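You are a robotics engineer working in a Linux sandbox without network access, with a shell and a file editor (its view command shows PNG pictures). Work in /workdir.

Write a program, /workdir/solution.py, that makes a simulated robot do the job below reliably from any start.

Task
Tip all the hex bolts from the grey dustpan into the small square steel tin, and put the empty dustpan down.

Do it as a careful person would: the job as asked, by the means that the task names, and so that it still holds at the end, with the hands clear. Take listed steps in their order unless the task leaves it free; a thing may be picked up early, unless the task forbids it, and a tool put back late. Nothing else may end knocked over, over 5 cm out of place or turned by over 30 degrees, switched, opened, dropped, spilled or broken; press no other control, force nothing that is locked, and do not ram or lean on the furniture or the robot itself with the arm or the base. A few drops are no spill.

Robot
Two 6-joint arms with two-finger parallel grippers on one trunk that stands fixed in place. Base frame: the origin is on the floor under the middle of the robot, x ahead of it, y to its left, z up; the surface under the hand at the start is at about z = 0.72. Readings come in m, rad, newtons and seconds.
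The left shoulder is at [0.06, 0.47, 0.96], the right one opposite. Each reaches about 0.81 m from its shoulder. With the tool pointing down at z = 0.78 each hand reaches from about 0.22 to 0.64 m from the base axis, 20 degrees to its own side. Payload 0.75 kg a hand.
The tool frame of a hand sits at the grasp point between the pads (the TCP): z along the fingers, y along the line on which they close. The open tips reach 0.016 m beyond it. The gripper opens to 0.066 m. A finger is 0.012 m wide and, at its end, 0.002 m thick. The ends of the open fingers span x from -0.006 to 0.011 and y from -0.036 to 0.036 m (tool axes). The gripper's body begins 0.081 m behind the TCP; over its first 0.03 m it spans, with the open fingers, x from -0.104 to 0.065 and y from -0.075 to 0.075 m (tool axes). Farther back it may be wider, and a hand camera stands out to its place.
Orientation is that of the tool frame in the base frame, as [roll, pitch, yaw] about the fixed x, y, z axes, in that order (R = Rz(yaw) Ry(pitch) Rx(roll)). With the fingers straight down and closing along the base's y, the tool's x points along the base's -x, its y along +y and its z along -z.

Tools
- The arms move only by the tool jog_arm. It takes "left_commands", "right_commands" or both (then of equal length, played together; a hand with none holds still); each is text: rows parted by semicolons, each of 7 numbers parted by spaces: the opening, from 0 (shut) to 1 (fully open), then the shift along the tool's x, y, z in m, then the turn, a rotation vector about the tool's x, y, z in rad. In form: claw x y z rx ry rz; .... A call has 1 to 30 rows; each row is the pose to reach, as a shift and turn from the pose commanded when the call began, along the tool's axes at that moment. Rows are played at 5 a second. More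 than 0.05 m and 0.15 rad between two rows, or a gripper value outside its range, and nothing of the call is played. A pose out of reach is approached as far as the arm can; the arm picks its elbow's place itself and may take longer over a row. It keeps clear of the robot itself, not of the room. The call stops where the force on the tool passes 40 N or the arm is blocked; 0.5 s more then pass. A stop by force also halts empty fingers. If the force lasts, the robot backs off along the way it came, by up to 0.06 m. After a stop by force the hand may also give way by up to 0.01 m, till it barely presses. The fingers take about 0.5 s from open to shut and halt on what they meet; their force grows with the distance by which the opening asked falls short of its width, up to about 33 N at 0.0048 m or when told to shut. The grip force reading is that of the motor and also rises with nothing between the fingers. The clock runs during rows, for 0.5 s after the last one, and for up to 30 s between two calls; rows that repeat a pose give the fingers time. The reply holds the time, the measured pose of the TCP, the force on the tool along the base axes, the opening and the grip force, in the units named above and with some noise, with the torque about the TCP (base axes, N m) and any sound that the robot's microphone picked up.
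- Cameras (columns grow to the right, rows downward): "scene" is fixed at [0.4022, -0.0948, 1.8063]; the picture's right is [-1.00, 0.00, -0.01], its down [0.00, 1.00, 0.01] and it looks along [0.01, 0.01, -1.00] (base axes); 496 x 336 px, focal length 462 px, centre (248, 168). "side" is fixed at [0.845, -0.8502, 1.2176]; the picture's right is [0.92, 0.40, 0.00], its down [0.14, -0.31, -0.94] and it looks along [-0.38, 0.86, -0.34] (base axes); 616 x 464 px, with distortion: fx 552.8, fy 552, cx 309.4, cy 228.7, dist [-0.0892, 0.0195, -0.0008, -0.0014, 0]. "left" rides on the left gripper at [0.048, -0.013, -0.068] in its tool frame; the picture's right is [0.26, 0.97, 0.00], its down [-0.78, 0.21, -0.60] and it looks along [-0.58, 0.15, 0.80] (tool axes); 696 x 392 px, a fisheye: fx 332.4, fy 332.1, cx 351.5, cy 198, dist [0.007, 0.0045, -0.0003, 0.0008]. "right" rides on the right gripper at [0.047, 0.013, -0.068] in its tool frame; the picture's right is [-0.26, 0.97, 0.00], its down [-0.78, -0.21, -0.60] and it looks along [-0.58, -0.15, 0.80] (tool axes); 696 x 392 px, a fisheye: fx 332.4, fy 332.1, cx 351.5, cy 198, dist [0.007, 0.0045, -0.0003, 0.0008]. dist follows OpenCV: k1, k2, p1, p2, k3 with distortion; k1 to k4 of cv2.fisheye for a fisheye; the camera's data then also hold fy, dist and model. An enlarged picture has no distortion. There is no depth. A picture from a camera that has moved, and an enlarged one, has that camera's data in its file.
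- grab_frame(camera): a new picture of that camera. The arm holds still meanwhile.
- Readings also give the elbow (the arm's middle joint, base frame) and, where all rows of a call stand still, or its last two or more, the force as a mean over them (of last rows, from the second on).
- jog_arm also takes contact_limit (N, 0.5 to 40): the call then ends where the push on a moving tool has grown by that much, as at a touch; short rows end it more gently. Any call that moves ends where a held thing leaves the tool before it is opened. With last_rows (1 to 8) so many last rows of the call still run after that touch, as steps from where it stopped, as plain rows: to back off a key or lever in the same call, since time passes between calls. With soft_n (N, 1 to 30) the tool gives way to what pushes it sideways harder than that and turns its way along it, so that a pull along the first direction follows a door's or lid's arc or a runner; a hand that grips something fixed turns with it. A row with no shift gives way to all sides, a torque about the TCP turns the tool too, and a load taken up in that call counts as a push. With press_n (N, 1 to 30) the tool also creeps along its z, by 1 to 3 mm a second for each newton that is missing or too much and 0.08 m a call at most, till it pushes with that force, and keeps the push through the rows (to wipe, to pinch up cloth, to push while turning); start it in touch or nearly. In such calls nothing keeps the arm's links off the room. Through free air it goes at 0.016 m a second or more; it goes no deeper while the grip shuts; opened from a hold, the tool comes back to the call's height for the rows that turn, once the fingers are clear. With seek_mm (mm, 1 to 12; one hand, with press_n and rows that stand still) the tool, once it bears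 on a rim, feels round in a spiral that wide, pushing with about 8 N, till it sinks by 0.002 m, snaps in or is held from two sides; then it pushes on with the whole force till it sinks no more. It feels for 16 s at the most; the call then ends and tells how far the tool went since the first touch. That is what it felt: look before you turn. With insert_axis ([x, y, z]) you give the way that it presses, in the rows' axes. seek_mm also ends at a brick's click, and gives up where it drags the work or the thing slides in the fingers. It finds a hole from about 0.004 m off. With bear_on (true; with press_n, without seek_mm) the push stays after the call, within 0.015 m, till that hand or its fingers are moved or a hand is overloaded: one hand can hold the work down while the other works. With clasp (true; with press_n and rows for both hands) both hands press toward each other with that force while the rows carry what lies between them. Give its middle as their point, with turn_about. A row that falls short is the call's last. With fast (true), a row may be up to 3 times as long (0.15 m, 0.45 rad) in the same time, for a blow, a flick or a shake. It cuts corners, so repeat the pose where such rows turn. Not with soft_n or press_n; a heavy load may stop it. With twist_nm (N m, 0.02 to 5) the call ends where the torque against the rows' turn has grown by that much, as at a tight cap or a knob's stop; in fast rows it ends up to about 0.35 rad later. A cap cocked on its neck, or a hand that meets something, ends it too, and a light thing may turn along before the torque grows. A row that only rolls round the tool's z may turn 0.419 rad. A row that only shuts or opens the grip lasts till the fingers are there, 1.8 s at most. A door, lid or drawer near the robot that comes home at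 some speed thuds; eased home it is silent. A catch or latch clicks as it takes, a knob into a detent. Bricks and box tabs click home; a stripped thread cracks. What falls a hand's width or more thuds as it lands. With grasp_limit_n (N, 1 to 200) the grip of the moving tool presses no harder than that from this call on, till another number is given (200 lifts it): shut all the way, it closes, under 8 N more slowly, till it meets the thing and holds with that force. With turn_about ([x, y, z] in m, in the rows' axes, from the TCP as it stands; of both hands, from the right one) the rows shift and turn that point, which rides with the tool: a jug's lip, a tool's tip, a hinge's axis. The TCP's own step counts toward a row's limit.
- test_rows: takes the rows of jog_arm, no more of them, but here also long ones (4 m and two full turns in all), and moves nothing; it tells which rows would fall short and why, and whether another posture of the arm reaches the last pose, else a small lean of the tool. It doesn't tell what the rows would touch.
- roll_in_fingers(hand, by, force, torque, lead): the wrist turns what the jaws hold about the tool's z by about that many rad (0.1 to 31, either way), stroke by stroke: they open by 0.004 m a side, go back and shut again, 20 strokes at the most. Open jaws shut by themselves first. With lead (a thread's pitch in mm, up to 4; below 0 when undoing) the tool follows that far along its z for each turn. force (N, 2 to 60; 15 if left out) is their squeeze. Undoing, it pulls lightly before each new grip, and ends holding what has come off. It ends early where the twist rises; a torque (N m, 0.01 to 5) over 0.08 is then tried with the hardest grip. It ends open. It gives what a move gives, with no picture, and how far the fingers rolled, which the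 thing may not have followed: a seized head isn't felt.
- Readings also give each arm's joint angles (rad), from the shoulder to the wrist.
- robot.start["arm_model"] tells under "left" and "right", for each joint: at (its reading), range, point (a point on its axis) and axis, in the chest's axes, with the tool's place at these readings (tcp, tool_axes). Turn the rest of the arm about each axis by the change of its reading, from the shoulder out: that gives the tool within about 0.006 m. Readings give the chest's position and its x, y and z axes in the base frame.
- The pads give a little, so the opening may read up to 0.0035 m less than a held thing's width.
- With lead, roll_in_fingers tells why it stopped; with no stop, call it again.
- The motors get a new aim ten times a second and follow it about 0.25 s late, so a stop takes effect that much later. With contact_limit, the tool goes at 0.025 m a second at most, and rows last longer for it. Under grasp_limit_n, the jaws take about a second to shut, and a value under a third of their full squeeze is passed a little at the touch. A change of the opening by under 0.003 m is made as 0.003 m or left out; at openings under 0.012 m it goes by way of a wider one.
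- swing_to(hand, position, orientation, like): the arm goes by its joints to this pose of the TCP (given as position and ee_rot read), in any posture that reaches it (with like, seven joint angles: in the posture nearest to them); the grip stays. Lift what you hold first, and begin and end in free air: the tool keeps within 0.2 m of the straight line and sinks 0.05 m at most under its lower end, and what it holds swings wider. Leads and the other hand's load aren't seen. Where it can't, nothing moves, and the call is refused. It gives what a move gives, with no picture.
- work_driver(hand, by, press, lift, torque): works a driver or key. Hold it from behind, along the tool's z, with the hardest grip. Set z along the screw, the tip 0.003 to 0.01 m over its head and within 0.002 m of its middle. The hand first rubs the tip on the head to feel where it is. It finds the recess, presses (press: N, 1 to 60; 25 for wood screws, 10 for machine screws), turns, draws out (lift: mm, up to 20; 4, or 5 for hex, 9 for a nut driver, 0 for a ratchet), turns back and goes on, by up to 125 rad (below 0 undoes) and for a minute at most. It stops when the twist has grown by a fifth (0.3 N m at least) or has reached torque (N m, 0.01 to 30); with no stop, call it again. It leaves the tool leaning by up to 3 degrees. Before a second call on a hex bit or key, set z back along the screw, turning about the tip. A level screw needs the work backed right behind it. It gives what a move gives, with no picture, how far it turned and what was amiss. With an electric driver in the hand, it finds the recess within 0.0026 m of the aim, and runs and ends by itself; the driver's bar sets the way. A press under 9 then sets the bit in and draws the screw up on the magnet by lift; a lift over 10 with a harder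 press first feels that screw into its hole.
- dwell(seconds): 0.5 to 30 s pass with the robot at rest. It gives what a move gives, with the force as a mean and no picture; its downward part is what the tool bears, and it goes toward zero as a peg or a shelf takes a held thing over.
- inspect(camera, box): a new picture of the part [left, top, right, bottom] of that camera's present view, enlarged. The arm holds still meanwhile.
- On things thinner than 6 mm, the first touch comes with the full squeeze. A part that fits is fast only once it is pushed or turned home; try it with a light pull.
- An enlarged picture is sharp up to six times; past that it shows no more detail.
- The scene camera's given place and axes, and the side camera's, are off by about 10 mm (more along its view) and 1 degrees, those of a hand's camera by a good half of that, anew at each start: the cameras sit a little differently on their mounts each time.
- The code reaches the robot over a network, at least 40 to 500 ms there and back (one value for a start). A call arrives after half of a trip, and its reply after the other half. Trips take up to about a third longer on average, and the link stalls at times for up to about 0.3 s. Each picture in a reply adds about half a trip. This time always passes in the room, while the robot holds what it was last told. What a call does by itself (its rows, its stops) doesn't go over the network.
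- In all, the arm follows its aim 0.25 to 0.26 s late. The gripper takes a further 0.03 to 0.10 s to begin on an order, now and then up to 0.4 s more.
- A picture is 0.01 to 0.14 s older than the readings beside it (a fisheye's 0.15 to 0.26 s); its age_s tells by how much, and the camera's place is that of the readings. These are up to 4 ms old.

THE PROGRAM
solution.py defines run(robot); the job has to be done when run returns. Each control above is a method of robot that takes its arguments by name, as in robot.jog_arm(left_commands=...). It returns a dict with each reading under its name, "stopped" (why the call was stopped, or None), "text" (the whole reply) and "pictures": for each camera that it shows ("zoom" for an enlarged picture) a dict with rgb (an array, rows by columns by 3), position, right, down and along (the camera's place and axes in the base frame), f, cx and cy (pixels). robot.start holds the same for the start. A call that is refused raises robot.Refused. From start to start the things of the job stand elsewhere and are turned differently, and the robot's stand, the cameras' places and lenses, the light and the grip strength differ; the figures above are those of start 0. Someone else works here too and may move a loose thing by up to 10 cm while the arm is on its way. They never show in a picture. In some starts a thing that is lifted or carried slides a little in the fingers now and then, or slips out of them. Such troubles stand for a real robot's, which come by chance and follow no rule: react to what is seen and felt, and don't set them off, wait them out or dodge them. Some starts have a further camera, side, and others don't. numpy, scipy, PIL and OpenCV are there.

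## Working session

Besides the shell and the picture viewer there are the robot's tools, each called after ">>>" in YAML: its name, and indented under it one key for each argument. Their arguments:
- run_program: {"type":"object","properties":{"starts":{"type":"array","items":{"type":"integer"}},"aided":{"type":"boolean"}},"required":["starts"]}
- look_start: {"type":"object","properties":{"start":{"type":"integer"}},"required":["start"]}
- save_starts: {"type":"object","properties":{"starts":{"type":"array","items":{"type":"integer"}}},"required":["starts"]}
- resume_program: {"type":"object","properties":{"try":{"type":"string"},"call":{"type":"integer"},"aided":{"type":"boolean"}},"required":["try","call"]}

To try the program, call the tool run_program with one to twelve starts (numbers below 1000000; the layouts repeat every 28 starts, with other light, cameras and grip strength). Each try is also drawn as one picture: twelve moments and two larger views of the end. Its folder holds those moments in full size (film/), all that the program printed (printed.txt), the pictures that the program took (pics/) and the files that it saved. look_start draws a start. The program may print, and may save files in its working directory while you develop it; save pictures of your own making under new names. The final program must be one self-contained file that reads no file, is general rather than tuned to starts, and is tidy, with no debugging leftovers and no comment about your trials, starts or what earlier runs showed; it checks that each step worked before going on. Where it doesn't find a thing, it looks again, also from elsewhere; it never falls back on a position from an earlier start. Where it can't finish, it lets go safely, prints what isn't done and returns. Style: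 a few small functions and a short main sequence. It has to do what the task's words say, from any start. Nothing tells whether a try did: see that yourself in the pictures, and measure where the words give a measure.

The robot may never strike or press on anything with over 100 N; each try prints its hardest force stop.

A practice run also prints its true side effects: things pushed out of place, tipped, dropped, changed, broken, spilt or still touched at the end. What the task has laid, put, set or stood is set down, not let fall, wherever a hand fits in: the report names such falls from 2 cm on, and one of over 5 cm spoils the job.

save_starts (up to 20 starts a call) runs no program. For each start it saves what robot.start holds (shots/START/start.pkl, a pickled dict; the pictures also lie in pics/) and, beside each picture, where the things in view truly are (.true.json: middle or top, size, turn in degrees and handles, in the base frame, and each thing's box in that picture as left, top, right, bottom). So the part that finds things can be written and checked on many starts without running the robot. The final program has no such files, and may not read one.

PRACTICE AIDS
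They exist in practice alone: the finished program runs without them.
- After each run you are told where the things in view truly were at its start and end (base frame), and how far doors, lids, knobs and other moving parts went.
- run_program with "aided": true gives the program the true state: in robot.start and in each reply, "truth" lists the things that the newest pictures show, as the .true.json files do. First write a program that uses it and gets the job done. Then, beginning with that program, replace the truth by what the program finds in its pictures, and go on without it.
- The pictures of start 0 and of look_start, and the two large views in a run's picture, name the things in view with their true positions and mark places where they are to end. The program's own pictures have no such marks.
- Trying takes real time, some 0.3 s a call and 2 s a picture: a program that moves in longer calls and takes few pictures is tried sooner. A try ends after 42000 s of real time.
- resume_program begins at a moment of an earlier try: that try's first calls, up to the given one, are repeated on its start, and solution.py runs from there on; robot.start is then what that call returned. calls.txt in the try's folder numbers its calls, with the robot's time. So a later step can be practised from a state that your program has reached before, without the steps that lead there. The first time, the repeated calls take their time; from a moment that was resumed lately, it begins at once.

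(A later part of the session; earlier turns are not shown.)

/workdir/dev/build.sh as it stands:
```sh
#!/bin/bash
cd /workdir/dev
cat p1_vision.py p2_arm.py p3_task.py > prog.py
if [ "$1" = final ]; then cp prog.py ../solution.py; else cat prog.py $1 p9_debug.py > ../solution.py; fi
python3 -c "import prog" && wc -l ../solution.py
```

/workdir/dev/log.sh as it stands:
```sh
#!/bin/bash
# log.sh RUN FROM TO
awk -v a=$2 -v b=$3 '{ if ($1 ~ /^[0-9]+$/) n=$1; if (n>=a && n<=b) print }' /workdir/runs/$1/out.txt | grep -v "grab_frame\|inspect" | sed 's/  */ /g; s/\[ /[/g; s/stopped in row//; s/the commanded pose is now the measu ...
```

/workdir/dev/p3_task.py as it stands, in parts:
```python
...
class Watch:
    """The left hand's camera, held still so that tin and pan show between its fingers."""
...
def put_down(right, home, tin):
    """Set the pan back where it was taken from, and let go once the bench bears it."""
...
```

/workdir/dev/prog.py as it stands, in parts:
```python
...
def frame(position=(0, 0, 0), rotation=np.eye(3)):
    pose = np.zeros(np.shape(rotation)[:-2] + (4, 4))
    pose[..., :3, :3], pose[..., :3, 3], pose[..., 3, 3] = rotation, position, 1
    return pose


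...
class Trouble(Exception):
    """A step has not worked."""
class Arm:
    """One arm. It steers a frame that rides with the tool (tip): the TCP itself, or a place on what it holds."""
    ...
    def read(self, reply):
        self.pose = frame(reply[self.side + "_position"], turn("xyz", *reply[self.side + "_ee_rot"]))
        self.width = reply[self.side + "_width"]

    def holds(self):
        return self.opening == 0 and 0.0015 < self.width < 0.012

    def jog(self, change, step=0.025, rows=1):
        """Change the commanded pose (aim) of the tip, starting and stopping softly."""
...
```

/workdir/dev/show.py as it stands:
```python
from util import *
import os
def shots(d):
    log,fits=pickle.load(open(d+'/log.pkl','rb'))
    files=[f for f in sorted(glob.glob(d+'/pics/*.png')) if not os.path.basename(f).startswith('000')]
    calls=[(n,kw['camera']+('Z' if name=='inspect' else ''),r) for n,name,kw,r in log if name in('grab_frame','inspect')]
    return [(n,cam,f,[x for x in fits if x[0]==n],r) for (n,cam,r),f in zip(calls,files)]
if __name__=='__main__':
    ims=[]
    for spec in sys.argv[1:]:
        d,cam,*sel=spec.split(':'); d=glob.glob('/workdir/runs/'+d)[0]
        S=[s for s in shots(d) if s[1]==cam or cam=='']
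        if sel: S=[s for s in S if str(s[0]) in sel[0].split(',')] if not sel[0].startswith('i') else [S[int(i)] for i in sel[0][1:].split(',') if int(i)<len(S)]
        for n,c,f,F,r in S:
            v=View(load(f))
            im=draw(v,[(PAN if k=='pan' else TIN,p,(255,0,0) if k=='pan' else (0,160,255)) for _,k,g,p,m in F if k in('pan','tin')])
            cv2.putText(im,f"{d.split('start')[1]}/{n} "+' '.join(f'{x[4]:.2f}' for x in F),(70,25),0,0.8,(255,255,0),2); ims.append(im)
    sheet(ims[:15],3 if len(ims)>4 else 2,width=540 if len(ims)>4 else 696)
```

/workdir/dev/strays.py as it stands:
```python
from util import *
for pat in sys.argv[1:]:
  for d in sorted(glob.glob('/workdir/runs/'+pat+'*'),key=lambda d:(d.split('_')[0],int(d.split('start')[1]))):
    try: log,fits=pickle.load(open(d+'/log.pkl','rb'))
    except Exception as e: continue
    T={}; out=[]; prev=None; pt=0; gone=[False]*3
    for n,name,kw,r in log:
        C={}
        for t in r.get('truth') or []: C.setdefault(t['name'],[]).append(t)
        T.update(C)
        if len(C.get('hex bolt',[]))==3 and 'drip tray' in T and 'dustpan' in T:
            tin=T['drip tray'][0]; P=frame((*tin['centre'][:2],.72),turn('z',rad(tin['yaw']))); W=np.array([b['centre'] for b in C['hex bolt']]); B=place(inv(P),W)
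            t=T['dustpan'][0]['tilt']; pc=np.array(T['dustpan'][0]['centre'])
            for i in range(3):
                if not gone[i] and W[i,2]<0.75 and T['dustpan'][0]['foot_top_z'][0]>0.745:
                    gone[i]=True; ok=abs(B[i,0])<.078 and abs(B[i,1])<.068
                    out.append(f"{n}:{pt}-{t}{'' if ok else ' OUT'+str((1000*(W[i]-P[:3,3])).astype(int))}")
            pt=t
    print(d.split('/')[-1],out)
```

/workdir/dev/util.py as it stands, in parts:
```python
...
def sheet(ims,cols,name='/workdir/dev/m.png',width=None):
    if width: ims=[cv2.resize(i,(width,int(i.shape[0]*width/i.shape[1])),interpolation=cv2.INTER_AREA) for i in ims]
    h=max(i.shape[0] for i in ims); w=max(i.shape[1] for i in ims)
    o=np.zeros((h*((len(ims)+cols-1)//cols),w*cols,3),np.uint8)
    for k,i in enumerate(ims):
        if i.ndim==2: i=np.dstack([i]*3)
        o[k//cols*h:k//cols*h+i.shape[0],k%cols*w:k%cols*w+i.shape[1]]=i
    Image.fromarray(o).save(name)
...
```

>>> run_program:
  starts: [44,49,51,52,55,61]
  aided: true

```text
start 44: the program ran to its end; ended at 181 s after 95 calls; force stops 0; side effects: none; picture: runs/017_start44/film.png
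truly, at the start (base frame, m): dustpan middle [0.598, -0.25, 0.752], turned 180.0 degrees; drip tray middle [0.577, -0.007, 0.745], turned 109.0 degrees; hex bolt middle [0.56, -0.28, 0.73], turned 180.0 degrees; hex bolt middle [0.56, -0.26, 0.73], turned 180.0 degrees; hex bolt middle [0.56, -0.24, 0.73], turned 180.0 degrees; brass priming plug middle [0.63, 0.19, 0.73], turned 180.0 degrees
truly, at the end (base frame, m): dustpan middle [0.599, -0.28, 0.752], turned 179.0 degrees; drip tray middle [0.577, -0.007, 0.745], turned 109.0 degrees; hex bolt middle [0.521, 0.016, 0.731], turned -86.0 degrees; hex bolt middle [0.504, 0.023, 0.744], turned -122.0 degrees; hex bolt middle [0.576, 0.016, 0.728], turned -87.0 degrees

start 49: the program ran to its end; ended at 122 s after 77 calls; force stops 0; side effects: none; picture: runs/017_start49/film.png
truly, at the start (base frame, m): dustpan middle [0.548, -0.2, 0.752], turned -180.0 degrees; drip tray middle [0.357, 0.154, 0.745], turned 53.0 degrees; hex bolt middle [0.51, -0.23, 0.73], turned 180.0 degrees; hex bolt middle [0.51, -0.21, 0.73], turned -180.0 degrees; hex bolt middle [0.51, -0.19, 0.73], turned -180.0 degrees
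truly, at the end (base frame, m): dustpan middle [0.551, -0.2, 0.752], turned 179.0 degrees; drip tray middle [0.357, 0.154, 0.745], turned 53.0 degrees; hex bolt middle [0.345, 0.168, 0.73], turned -12.0 degrees; hex bolt middle [0.313, 0.137, 0.73], turned -17.0 degrees; hex bolt middle [0.286, 0.149, 0.73], turned -127.0 degrees; pressure gauge middle [0.65, -0.462, 0.801], turned -90.0 degrees; pressure gauge middle [0.59, 0.489, 0.732], turned -180.0 degrees; brass priming plug middle [0.65, -0.54, 0.77], turned -90.0 degrees

start 51: the program ran to its end; ended at 122 s after 70 calls; force stops 0; side effects: none; picture: runs/017_start51/film.png
truly, at the start (base frame, m): dustpan middle [0.598, -0.25, 0.752], turned 180.0 degrees; drip tray middle [0.458, -0.009, 0.745], turned 158.0 degrees; hex bolt middle [0.56, -0.28, 0.73], turned 180.0 degrees; hex bolt middle [0.56, -0.26, 0.73], turned 180.0 degrees; hex bolt middle [0.56, -0.24, 0.73], turned 180.0 degrees; brass priming plug middle [0.63, 0.19, 0.73], turned 180.0 degrees
truly, at the end (base frame, m): dustpan middle [0.604, -0.262, 0.752], turned 179.0 degrees; drip tray middle [0.457, -0.009, 0.745], turned 158.0 degrees; hex bolt middle [0.425, -0.051, 0.729], turned 138.0 degrees; hex bolt middle [0.438, 0.042, 0.729], turned -113.0 degrees; hex bolt middle [0.412, 0.057, 0.73], turned 72.0 degrees

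start 52: the program ran to its end; ended at 145 s after 71 calls; force stops 0; side effects: none; picture: runs/017_start52/film.png
truly, at the start (base frame, m): dustpan middle [0.598, -0.3, 0.752], turned 180.0 degrees; drip tray middle [0.408, -0.061, 0.745], turned 177.0 degrees; hex bolt middle [0.56, -0.33, 0.73], turned 180.0 degrees; hex bolt middle [0.56, -0.31, 0.73], turned 180.0 degrees; hex bolt middle [0.56, -0.29, 0.73], turned 180.0 degrees
truly, at the end (base frame, m): dustpan middle [0.601, -0.295, 0.752], turned 180.0 degrees; drip tray middle [0.407, -0.061, 0.745], turned 177.0 degrees; hex bolt middle [0.389, -0.038, 0.731], turned 173.0 degrees; hex bolt middle [0.346, -0.023, 0.728], turned 113.0 degrees; hex bolt middle [0.366, 0.0, 0.728], turned 177.0 degrees

start 55: the program ran to its end; ended at 120 s after 72 calls; force stops 0; side effects: none; picture: runs/017_start55/film.png
truly, at the start (base frame, m): dustpan middle [0.548, -0.25, 0.752], turned 180.0 degrees; drip tray middle [0.514, 0.028, 0.745], turned -135.0 degrees; hex bolt middle [0.51, -0.28, 0.73], turned 180.0 degrees; hex bolt middle [0.51, -0.26, 0.73], turned 180.0 degrees; hex bolt middle [0.51, -0.24, 0.73], turned 180.0 degrees
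truly, at the end (base frame, m): dustpan middle [0.55, -0.241, 0.752], turned 179.0 degrees; drip tray middle [0.514, 0.028, 0.745], turned -135.0 degrees; hex bolt middle [0.507, 0.063, 0.728], turned 132.0 degrees; hex bolt middle [0.52, 0.077, 0.73], turned -25.0 degrees; hex bolt middle [0.481, 0.056, 0.73], turned 119.0 degrees; pressure gauge middle [0.65, -0.512, 0.801], turned -90.0 degrees; pressure gauge middle [0.59, 0.439, 0.732], turned 180.0 degrees; far cover screw middle [0.65, 0.55, 0.779], slid to 0.0 (shut 0.0, open 0.007)
truly, parts that move: far cover screw slides from 0 (shut) to 7 (open) mm: 0 at the start, 0 to 0 on the way, 0 at the end

start 61: the program ran to its end; ended at 109 s after 68 calls; force stops 0; side effects: none; picture: runs/017_start61/film.png
truly, at the start (base frame, m): dustpan middle [0.598, -0.3, 0.752], turned 180.0 degrees; drip tray middle [0.389, -0.017, 0.745], turned -17.0 degrees; hex bolt middle [0.56, -0.33, 0.73], turned 180.0 degrees; hex bolt middle [0.56, -0.31, 0.73], turned 180.0 degrees; hex bolt middle [0.56, -0.29, 0.73], turned 180.0 degrees; brass priming plug middle [0.63, 0.14, 0.73], turned 180.0 degrees
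truly, at the end (base frame, m): dustpan middle [0.602, -0.298, 0.752], turned 179.0 degrees; drip tray middle [0.389, -0.017, 0.745], turned -17.0 degrees; hex bolt middle [0.342, -0.036, 0.73], turned -158.0 degrees; hex bolt middle [0.335, -0.014, 0.73], turned -112.0 degrees; hex bolt middle [0.321, 0.003, 0.73], turned 81.0 degrees
```

```bash
cd /workdir/dev; export OMP_NUM_THREADS=1; python3 summ.py 017; python3 strays.py 017; ./log.sh 017_start52 1 34 130 | sed 's/ b\[.*//'; python3 show.py 017_start52:left:i0,1,3,4,5,7 017_start49:left:i0,1,4
```

```text
     017_start44 n95 in3/3 tilt0 tinmoves[] minpan0.58 spots[0.11,0.22,0.05,0.11,0.21,0.05,0.03,0.26,0.03,0.05] [22:gather SLIP]
     017_start49 n77 in3/3 tilt0 tinmoves[] minpan0.63 spots[0.03,0.21,0.06,0.03,0.22,0.03,0.06]
     017_start51 n70 in3/3 tilt0 tinmoves[] minpan0.63 spots[0.1,0.19,0.07,0.04,0.2,0.04,0.07]
     017_start52 n71 in3/3 tilt0 tinmoves[] minpan0.57 spots[0.11,0.23,0.05,0.03,0.29,0.04,0.05]
     017_start55 n72 in3/3 tilt0 tinmoves[] minpan0.60 spots[0.05,0.2,0.07,0.04,0.17,0.03,0.07]
     017_start61 n68 in3/3 tilt0 tinmoves[] minpan0.62 spots[0.16,0.2,0.06,0.03,0.17,0.03,0.05]
017_start44 ['62:14-48', '62:14-48', '62:14-48']
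017_start49 ['42:13-51', '42:13-51', '42:13-51']
017_start51 ['39:13-48', '39:13-48', '39:13-48']
017_start52 ['40:12-47', '40:12-47', '40:12-47']
017_start55 ['39:15-49', '39:15-49', '39:15-49']
017_start61 ['36:13-47', '36:13-47', '36:13-47']
 1 4.4 clear_hands l [332 462 1076] w66.0 | pan[598 -300 752] y180.0 t0 f0.72 TIN[0.408 -0.061 0.745]
 2 7.2 clear_hands r [331 -462 1077] w66.0 | pan[598 -300 752] y180.0 t0 f0.72
 fit tin 0.00 at[494 -96 720] ypr[0 0 0] d[0 0 0][0 0 0]
 4 12.7 find l [248 261 1111] w66.0 | pan[598 -300 752] y180.0 t0 f0.72
 fit tin 0.66 at[398 -44 718] ypr[-2 0 0] d[0 0 -1][0 0 0]
 spots 0.11
 fit pan 0.00 at[494 -96 720] ypr[0 0 0] d[0 0 0][0 0 0]
 8 18.3 find l [252 255 1108] w66.0 | pan[598 -300 752] y180.0 t0 f0.72
 fit pan 0.74 at[593 -295 696] ypr[179 -1 0] d[2 -5 -5][0 1 0]
 spots 0.23
 11 24.0 overlook r [362 -265 1003] w66.0 | pan[598 -300 752] y180.0 t0 f0.72
 fit pan 0.69 at[581 -304 697] ypr[178 -2 -1] d[-12 -9 -23][1 2 -1]
 spots 0.05
 14 27.8 __init__ l [237 181 1111] w66.0 | pan[598 -300 752] y180.0 t0 f0.72
 fit tin 0.71 at[400 -43 721] ypr[-2 0 2] d[2 1 1][2 -1 0]
 16 32.5 take r [558 -417 823] w56.1 | pan[598 -300 752] y180.0 t0 f0.72
 fit pan 0.17 at[602 -306 710] ypr[177 -2 -2] d[7 -4 3][1 -1 -1]
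 18 36.1 take r [605 -424 745] w56.1 | pan[598 -300 752] y180.0 t0 f0.72
 19 38.3 take r [608 -424 745] w2.5 | pan[597 -296 752] y-179.0 t0 f0.72
 20 39.9 gather r [596 -425 759] w2.5 | pan[587 -297 759] y-180.0 t3 f0.72
 21 41.4 gather r [600 -424 778] w2.8 | pan[590 -295 774] y-179.0 t6 f0.726
 22 45.0 gather r [594 -388 901] w3.4 | pan[591 -280 835] y179.0 t37 f0.733
 23 47.9 gather r [588 -418 857] w3.4 | pan[586 -293 832] y177.0 t15 f0.769
 fit pan 0.57 at[579 -289 786] ypr[177 -1 15] d[-9 16 -28][-10 -1 2]
 spots 0.03
 26 53.8 run_up r [534 -439 892] w3.4 | pan[540 -316 886] y171.0 t27 f0.768
 27 55.1 run_up r [530 -439 878] w3.4 | pan[536 -316 870] y171.0 t29 f0.747
 28 58.5 run_up r [536 -432 870] w3.4 | pan[530 -307 862] y178.0 t6 f0.817
 29 59.9 run_up r [539 -430 890] w3.4 | pan[533 -304 881] y178.0 t7 f0.828
 fit pan 0.66 at[533 -301 831] ypr[178 3 5] d[5 -8 -6][-1 -5 0]
 31 63.4 run_up r [540 -429 907] w3.4 | pan[537 -304 901] y177.0 t5 f0.86
 32 64.7 run_up r [539 -432 893] w3.4 | pan[535 -307 887] y177.0 t5 f0.839
 course [145. 145.]
 33 68.7 pour r [460 -368 878] w3.4 | pan[523 -258 874] y145.0 t5 f0.828
 34 70.1 pour r [458 -368 891] w3.4 | pan[521 -258 889] y145.0 t3 f0.848
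```

View /workdir/dev/m.png

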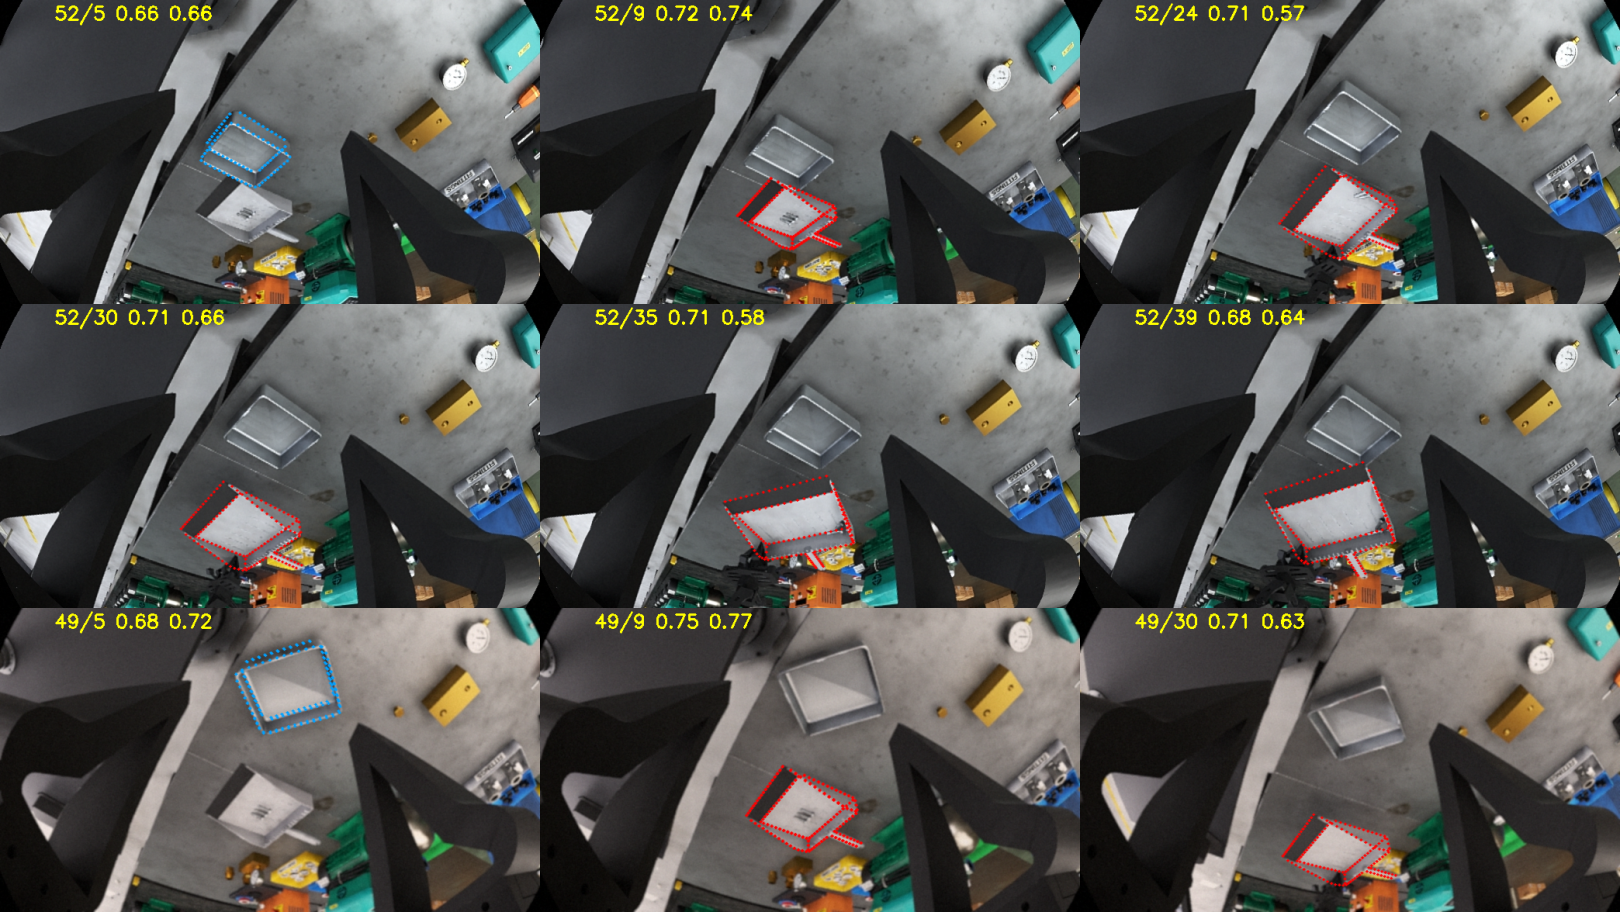

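```bash
cd /workdir/dev; ./build.sh final; python3 -m pyflakes ../solution.py 2>&1 | head; awk 'length>120{print FNR": "length}' ../solution.py; sed -n '/- the job/,$p' ../solution.py
```

```text
523 ../solution.py
python3.13: No module named pyflakes
# ---------------------------------------------------------------- the job

SHOULDER = np.array([0.06, -0.47, 0.96])
# In the pan's axes: the right hand on the side wall, and the lip's far corner, where the bolts come out.
GRIP = frame((-0.008, 0.119, 0.026), pointing_down(np.pi, rad(25)))
SPOUT = frame((0.160, -0.105, 0))
# Outermost points of the pan and of the hand that holds it.
HULL = np.vstack([[(x, y, 0) for x in (0.1715, -0.048) for y in (0.121, -0.121)], (-0.1715, 0, 0.05),
                  place(GRIP, [(x, y, -0.08) for x in (-0.1, 0.065) for y in (-0.075, 0.075)]),
                  place(GRIP, [(x, y, -0.24) for x in (-0.04, 0.04) for y in (-0.04, 0.04)])])
STEEPEST = rad(46)
ROUNDS = 12


def clear_of(tin, pan, gap):
    """The pan's pose, shifted as far as it takes to leave this gap to the tin."""
    away = frame(0.005 * level(heading(pan[:3, 3] - tin[:3, 3])))
    while (abs(place(inv(pan) @ tin, TIN[:, :3]))[:, :2] < np.add((0.172, 0.122), gap)).all(1).any():
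        pan = away @ pan
    return pan


def views(left, right):
    """Pictures of the bench, from one place after another."""
    yield look(left.robot, "scene")
    yield left.look_at(np.array([0.22, 0.30, 1.17]), np.array([0.45, -0.02, BENCH]))
    for y in (-0.25, 0.0):
        yield right.look_at(np.array([0.27, -0.33, 1.15]), np.array([0.52, y, BENCH]))


def find(left, right, shape, floor, name):
    """The thing in the first picture that shows it."""
    for view in views(left, right):
        pose, match = search(view, shape)
        if match > 0.45:
            return Sighting(view, pose, shows_bolts(left.robot, view, pose, floor))
    raise Trouble(f"the {name} is not to be seen")


def overlook(right, pan):
    """Look into the pan with the right hand's camera, for its pose as that arm reads it and for bolts by its wall."""
    right.opening = 1
    eye, middle = place(pan, [(0.27, -0.02, 0.35), (0.06, -0.06, 0)])
    view = right.look_at(np.maximum(eye, (0.24, -1, 0)), middle)
    seen, match = fit(view, PAN, pan, (0.03, 0.03, 0.02, 0.06, 0.06, 0.08))
    if match < 0.45:
        raise Trouble("the dustpan is not where it was")
    hand = right.pose[:3, 3]
    pose = frame(hand + pan[:3, :3] @ seen[:3, :3].T @ (seen[:3, 3] - hand), seen[:3, :3])
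    return Sighting(view, pose, shows_bolts(right.robot, view, seen, BY_FAR_WALL))


def take(right, pan, sighting):
    """Pinch the pan's side wall, unless it has moved since that sighting. Gives the place that it is taken from."""
    right.opening = 0.85
    right.reach(pan @ GRIP @ frame((0, 0, -0.10)), within=0.01)
    near, _ = fit(look(right.robot, "right"), PAN, pan, (0.012, 0.012, 0.008, 0.025, 0.025, 0.03))
    if sighting.view.name == "scene" and moved(look(right.robot, "scene"), PAN, sighting.pose) is not None:
        raise Trouble("the dustpan has moved")
    target = near @ GRIP
    target[2, 3] = BENCH + GRIP[2, 3]
    right.reach(target, 0.015, 0.004)
    right.grip(0)
    if not right.holds():
        raise Trouble("the fingers have missed the dustpan's wall")
    right.tip = inv(GRIP) @ SPOUT
    return on_bench(right.pose @ inv(GRIP))


def tilted(spot, facing, tilt=rad(-3), roll=rad(6)):
    """A pose of the spout: tilt lowers the lip, roll lowers the far wall."""
    return frame(spot, turn("ZXY", facing, roll, tilt))


def pouring(tin, course, tilt):
    """The spout's pose at this tilt. It keeps short of the tin's middle, since the bolts fly on."""
    facing, height, roll = (np.interp(tilt, (0, STEEPEST), ends) for ends in (course, (0.092, 0.078), rad([6, 17])))
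    return tilted(tin[:3, 3] - 0.052 * level(facing) + height * UP, facing, tilt, roll)


def plan(tin, pan):
    """The course of the pour (the pan's first and last heading) that leaves the arm the most room."""
    free_to = max(pan[0, 3], tin[0, 3]) + 0.175

    def risk(course):
        pans = np.array([pouring(tin, course, tilt) for tilt in np.linspace(0, STEEPEST, 4)]) @ inv(SPOUT)
        stretch = norm(place(pans @ GRIP, [(0, 0, -0.2)]) - SHOULDER, axis=-1).max()
        x, _, z = place(pans, HULL).T
        room = [(0.58 - stretch) / 0.03,
                np.maximum(x - 0.2, z - 0.86).min() / 0.02,         # to the robot's own stand
                np.maximum(free_to - x, z - 1.03).min() / 0.02]     # to the things at the back of the bench
        return np.exp(-np.array(room)).sum() + 0.2 * np.ptp(course)

    return min((rad([first, first + more]) for first in range(100, 200, 5) for more in range(0, 35, 5)), key=risk)


class Watch:
    """The left hand's camera, held still so that tin and pan show between its fingers."""

    def __init__(self, left, tin, pan):
        self.robot, self.tin = left.robot, tin
        eye = np.maximum(tin[:3, 3] + (-0.2, 0.27, 0.45), (0.2, -1, 0))
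        self.view = left.look_at(eye, 0.65 * tin[:3, 3] + 0.35 * pan[:3, 3])
        self.tin_seen, match = fit(self.view, TIN, tin, (0.035, 0.035, 0.02, 0.06, 0.06, 0.08))
        if match < 0.5:
            raise Trouble("the tin is not where it was")

    def update(self, right):
        """Measure how the pan hangs in the hand and where the tin stands from there. Gives the pan as seen."""
        self.view, to_seen = look(self.robot, "left"), self.tin_seen @ inv(self.tin)
        elsewhere = moved(self.view, TIN, self.tin_seen)
        if elsewhere is not None:
            self.tin = on_bench(inv(to_seen) @ elsewhere)
            raise Trouble("the tin has moved")
        guess = to_seen @ right.pose @ right.tip @ inv(SPOUT)
        seen, match = fit(self.view, PAN, guess, (0.02, 0.02, 0.015, 0.08, 0.08, 0.08))
        if match < 0.33:
            raise Trouble("the dustpan is not to be seen in the hand")
        pan = inv(to_seen) @ seen
        shift = frame(right.pose[:3, 3] - (pan @ GRIP)[:3, 3])
        self.tin, right.tip = shift @ self.tin, inv(right.pose) @ shift @ pan @ SPOUT
        return seen


def gather(right, watch, pan):
    """Lift the pan and roll it till the bolts lie along the far wall, for the lip is wider than the tin."""
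    start, facing = (pan @ SPOUT)[:3, 3], facing_of(pan)
    spot = (clear_of(watch.tin, frame((-0.02, 0, 0)) @ pan, 0.045) @ SPOUT)[:3, 3]
    right.reach(tilted(0.7 * start + 0.3 * spot + 0.035 * UP, facing, 0, 0), 0.008, 0.015)
    for roll in rad([28, 38]):
        right.reach(tilted(spot + 0.055 * UP, facing, roll=roll), 0.012, 0.015)
        right.reach(tilted(spot + 0.10 * UP, facing), 0.012, 0.025)
        seen = watch.update(right)
        if not shows_bolts(watch.robot, watch.view, seen, OFF_FAR_WALL):
            return
    raise Trouble("the bolts do not gather")


def carry(right, target):
    """Hold the pan nearly level, high enough to clear the tin, with its spout over the target."""
    right.reach(tilted((*target[:2, 3], BENCH + 0.13), facing_of(target)), 0.012, 0.012)


def run_up(right, watch):
    """Slide the bolts to the back wall: they need some speed to get over the step behind the lip."""
    now = right.pose @ right.tip
    now[0, 3] = min(now[0, 3], 0.38)
    right.reach(tilted((*now[:2, 3], BENCH + 0.19), facing_of(now), rad(-30)), 0.015, 0.015)
    carry(right, now)
    watch.update(right)
    carry(right, now)


def pour(right, watch, course):
    """Set the spout over the tin, tip the pan in one sweep, and tip it back there."""
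    carry(right, pouring(watch.tin, course, 0))
    for tilt, step, within in ((rad(4), 0.012, 0.006), (rad(9), 0.012, 0.006), (STEEPEST, 0.026, 0.015)):
        watch.update(right)
        right.reach(pouring(watch.tin, course, tilt), step, within)
    watch.update(right)
    right.reach(frame(0.025 * UP) @ pouring(watch.tin, course, rad(12)), 0.015, 0.02)


def put_down(right, home, tin):
    """Set the pan back where it was taken from, and let go once the bench bears it."""
    home = clear_of(tin, home, 0.015)
    carry(right, right.pose @ right.tip)
    carry(right, clear_of(tin, frame((-0.02, 0, 0)) @ home, 0.035) @ SPOUT)
    right.reach(frame(0.055 * UP) @ home @ GRIP @ right.tip, 0.012, 0.03)
    right.lower(BENCH + GRIP[2, 3])
    right.grip(0.7)


def clear_hands(left, right):
    right.tip = frame()
    if right.opening == 0:
        right.grip(0.7)
    if right.pose[2, 3] < BENCH + 0.15:
        right.reach(frame(0.1 * UP) @ right.pose, 0.015, 0.04)
    left.park()
    right.park()


def run(robot):
    left, right = Arm(robot, "left"), Arm(robot, "right")
    tins, pans, home, watch, done = [], [], None, None, False
    for attempt in range(ROUNDS + 3):       # the three extra ones only put the pan down and clear the hands
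        try:
            if right.holds():
                put_down(right, home, watch.tin)
            clear_hands(left, right)
            if done or attempt >= ROUNDS:
                break
            tins.append(tin := find(left, right, TIN, TIN_FLOOR, "tin"))
            pans.append(pan := find(left, right, PAN, PAN_FLOOR, "dustpan"))
            close = overlook(right, on_bench(pan.pose))
            done = tin.bolts and not pan.bolts and not close.bolts
            if not done:
                watch = Watch(left, on_bench(tin.pose), pan.pose)
                home = take(right, close.pose, pan)
                gather(right, watch, home)
                run_up(right, watch)
                pour(right, watch, plan(watch.tin, home))
        except (Trouble, robot.Refused) as trouble:
            print(f"Starting over: {trouble}")
    if not done:
        print("Not done: the dustpan has not been seen empty with the bolts in the tin.")
    elif shows_spill(tins, pans):
        print("Not done: a bolt seems to lie beside the tin.")
    if right.holds():
        print("Not done: the dustpan could not be put down.")
```

```bash
cd /workdir/dev; python3 - <<'E'
s=open('p3_task.py').read()
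s=s.replace('''    right.tip = frame()
    if right.opening == 0:
        right.grip(0.7)
''','''    """Open the right hand, lift it off the bench, and park both where they hide nothing."""
    right.tip = frame()
    right.grip(max(right.opening, 0.7))
''')
s=s.replace('''            if right.holds():
                put_down(right, home, watch.tin)
            clear_hands''','''            if home is not None and right.holds():
                put_down(right, home, watch.tin)
            home = None
            clear_hands''')
open('p3_task.py','w').write(s)
open('p7_faults.py','w').write('''

FIRED = set()
def once(k):
    if k in FIRED: return False
    FIRED.add(k); return True
_grip, _init, _update, _lower = Arm.grip, Watch.__init__, Watch.update, Arm.lower
def grip(self, opening):
    _grip(self, opening)
    if opening == 0 and once('grip'): raise Trouble('FAULT in grip')
def init(self, left, tin, pan):
    _init(self, left, tin, pan)
    if 'grip' in FIRED and once('tin'):
        self.tin, self.tin_seen = frame((0.06, 0.05, 0)) @ self.tin, frame((0.06, 0.05, 0)) @ self.tin_seen
def update(self, right):
    if (right.pose @ right.tip)[2, 0] < -0.55 and once('steep'): raise Trouble('FAULT steep')
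    return _update(self, right)
def lower(self, height):
    if once('lower'):
        self.jog(np.r_[0, 0, -0.02, 0, 0, 0]); self.aim = self.pose; raise Trouble('FAULT lower')
    return _lower(self, height)
Arm.grip, Watch.__init__, Watch.update, Arm.lower = grip, init, update, lower
''')
E
./build.sh p7_faults.py
```

```text
605 ../solution.py
```

>>> run_program:
  starts: [63,64,65,66]
  aided: true

```text
start 63: the program ran to its end; ended at 210 s after 135 calls; force stops 0; side effects: none; picture: runs/018_start63/film.png
truly, at the start (base frame, m): dustpan middle [0.548, -0.2, 0.752], turned 180.0 degrees; drip tray middle [0.374, 0.078, 0.745], turned 35.0 degrees; hex bolt middle [0.51, -0.23, 0.73], turned 180.0 degrees; hex bolt middle [0.51, -0.21, 0.73], turned 180.0 degrees; hex bolt middle [0.51, -0.19, 0.73], turned 180.0 degrees
truly, at the end (base frame, m): dustpan middle [0.557, -0.189, 0.752], turned 178.0 degrees; drip tray middle [0.374, 0.078, 0.745], turned 35.0 degrees; hex bolt middle [0.338, 0.027, 0.73], turned 153.0 degrees; hex bolt middle [0.314, 0.09, 0.73], turned 78.0 degrees; hex bolt middle [0.335, 0.076, 0.73], turned -73.0 degrees; pressure gauge middle [0.65, -0.462, 0.801], turned -90.0 degrees; pressure gauge middle [0.59, 0.489, 0.732], turned 180.0 degrees; brass priming plug middle [0.65, -0.54, 0.77], turned -90.0 degrees

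start 64: the program ran to its end; ended at 192 s after 126 calls; force stops 0; side effects: none; picture: runs/018_start64/film.png
truly, at the start (base frame, m): dustpan middle [0.548, -0.3, 0.752], turned -180.0 degrees; drip tray middle [0.462, -0.03, 0.745], turned 31.0 degrees; hex bolt middle [0.51, -0.33, 0.73], turned 180.0 degrees; hex bolt middle [0.51, -0.31, 0.73], turned -180.0 degrees; hex bolt middle [0.51, -0.29, 0.73], turned -180.0 degrees; brass priming plug middle [0.58, 0.14, 0.73], turned -180.0 degrees
truly, at the end (base frame, m): dustpan middle [0.553, -0.306, 0.752], turned 179.0 degrees; drip tray middle [0.462, -0.03, 0.745], turned 31.0 degrees; hex bolt middle [0.427, -0.076, 0.731], turned 4.0 degrees; hex bolt middle [0.429, 0.004, 0.729], turned 106.0 degrees; hex bolt middle [0.41, -0.009, 0.73], turned 128.0 degrees; pressure gauge middle [0.65, -0.562, 0.801], turned -90.0 degrees; pressure gauge middle [0.59, 0.389, 0.732], turned -180.0 degrees; far cover screw middle [0.65, 0.5, 0.779], slid to 0.0 (shut 0.0, open 0.007)
truly, parts that move: far cover screw slides from 0 (shut) to 7 (open) mm: 0 at the start, 0 to 0 on the way, 0 at the end

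start 65: the program ran to its end; ended at 209 s after 126 calls; force stops 0; side effects: none; picture: runs/018_start65/film.png
truly, at the start (base frame, m): dustpan middle [0.498, -0.25, 0.752], turned -180.0 degrees; drip tray middle [0.326, 0.065, 0.745], turned 140.0 degrees; hex bolt middle [0.46, -0.28, 0.73], turned 180.0 degrees; hex bolt middle [0.46, -0.26, 0.73], turned -180.0 degrees; hex bolt middle [0.46, -0.24, 0.73], turned -180.0 degrees; pressure gauge middle [0.6, -0.512, 0.801], turned -90.0 degrees; brass priming plug middle [0.53, 0.19, 0.73], turned -180.0 degrees
truly, at the end (base frame, m): dustpan middle [0.504, -0.219, 0.752], turned -179.0 degrees; drip tray middle [0.326, 0.065, 0.745], turned 141.0 degrees; hex bolt middle [0.244, 0.067, 0.744], turned -17.0 degrees; hex bolt middle [0.341, 0.057, 0.73], turned -51.0 degrees; hex bolt middle [0.302, 0.114, 0.728], turned -86.0 degrees; pressure gauge middle [0.6, -0.512, 0.801], turned -90.0 degrees; pressure gauge middle [0.54, 0.439, 0.732], turned -180.0 degrees; far cover screw middle [0.6, 0.55, 0.779], slid to 0.0 (shut 0.0, open 0.007); brass priming plug middle [0.6, -0.59, 0.77], turned -90.0 degrees; brass manifold block middle [0.6, -0.55, 0.74], turned -90.0 degrees
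truly, parts that move: far cover screw slides from 0 (shut) to 7 (open) mm: 0 at the start, 0 to 0 on the way, 0 at the end

start 66: the program ran to its end; ended at 204 s after 127 calls; force stops 0; side effects: none; picture: runs/018_start66/film.png
truly, at the start (base frame, m): dustpan middle [0.498, -0.25, 0.752], turned 180.0 degrees; drip tray middle [0.366, 0.07, 0.745], turned -20.0 degrees; hex bolt middle [0.46, -0.28, 0.73], turned 180.0 degrees; hex bolt middle [0.46, -0.26, 0.73], turned 180.0 degrees; hex bolt middle [0.46, -0.24, 0.73], turned 180.0 degrees; brass priming plug middle [0.53, 0.19, 0.73], turned 180.0 degrees; pressure gauge middle [0.6, -0.512, 0.801], turned -90.0 degrees
truly, at the end (base frame, m): dustpan middle [0.497, -0.225, 0.752], turned -180.0 degrees; drip tray middle [0.366, 0.07, 0.745], turned -20.0 degrees; hex bolt middle [0.304, 0.099, 0.729], turned 68.0 degrees; hex bolt middle [0.326, 0.084, 0.73], turned -136.0 degrees; hex bolt middle [0.305, 0.043, 0.731], turned -168.0 degrees; pressure gauge middle [0.6, -0.512, 0.801], turned -90.0 degrees; pressure gauge middle [0.54, 0.439, 0.732], turned 180.0 degrees; far cover screw middle [0.6, 0.55, 0.779], slid to 0.0 (shut 0.0, open 0.007); brass priming plug middle [0.6, -0.59, 0.77], turned -90.0 degrees; brass manifold block middle [0.6, -0.55, 0.74], turned -90.0 degrees
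truly, parts that move: far cover screw slides from 0 (shut) to 7 (open) mm: 0 at the start, 0 to 0 on the way, 0 at the end
```

```bash
cd /workdir/dev; export OMP_NUM_THREADS=1; python3 summ.py 018; python3 strays.py 018; ./build.sh final; md5sum ../solution.py; grep -n "truth\|open(\|pickle\|FAULT" ../solution.py; cat > verdict.py <<'E'
# usage: paste-free check of unaided runs from the program's own last close-ups
from util import *
import os
ims=[]
for pat in sys.argv[1:]:
    for d in sorted(glob.glob('/workdir/runs/'+pat+'_*'),key=lambda d:int(d.split('start')[1])):
        z=sorted(glob.glob(d+'/pics/*_zoom.png'))[-3:-1]
        im=np.hstack([cv2.resize(np.array(Image.open(f).convert('RGB')),(250,230),interpolation=cv2.INTER_AREA) for f in z])
        cv2.putText(im,d.split('start')[1],(4,22),0,.8,(255,255,0),2); ims.append(im)
        print(d.split('/')[-1],repr(open(d+'/printed.txt').read()[:600]))
sheet(ims,3)
E
```

```text
     018_start63 n135 in3/3 tilt0 tinmoves[] minpan0.60 spots[0.02,0.23,0.05,0.03,0.23,0.05,0.03,0.09,0.21,0.03,0.26,0.05,0.05] [18:take Starting over: FAULT in grip] [42:gather Starting over: the tin has moved] [46:put_down Starting over: FAULT lower] [108:pour Starting over: FAULT steep]
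     018_start64 n126 in3/3 tilt0 tinmoves[] minpan0.60 spots[0.02,0.29,0.05,0.02,0.28,0.05,0.02,0.09,0.23,0.03,0.28,0.04,0.05] [17:take Starting over: FAULT in grip] [40:gather Starting over: the tin has moved] [44:put_down Starting over: FAULT lower] [99:pour Starting over: FAULT steep]
     018_start65 n126 in3/3 tilt0 tinmoves[] minpan0.59 spots[0.01,0.26,0.05,0.01,0.27,0.05,0.01,0.16,0.2,0.03,0.24,0.05,0.05] [17:take Starting over: FAULT in grip] [40:gather Starting over: the tin has moved] [44:put_down Starting over: FAULT lower] [99:pour Starting over: FAULT steep]
     018_start66 n127 in3/3 tilt0 tinmoves[] minpan0.59 spots[0.01,0.25,0.05,0.02,0.25,0.05,0.02,0.12,0.23,0.03,0.21,0.03,0.05] [17:take Starting over: FAULT in grip] [40:gather Starting over: the tin has moved] [44:put_down Starting over: FAULT lower] [98:pour Starting over: FAULT steep]
018_start63 ['107:14-49', '107:14-49', '107:14-49']
018_start64 ['98:15-50', '98:15-50', '98:15-50']
018_start65 ['98:14-49', '98:14-49', '98:14-49']
018_start66 ['98:14-48', '98:14-48', '98:14-48']
524 ../solution.py
4771d11e8866b5c2858d93d4685ffffa  ../solution.py
```

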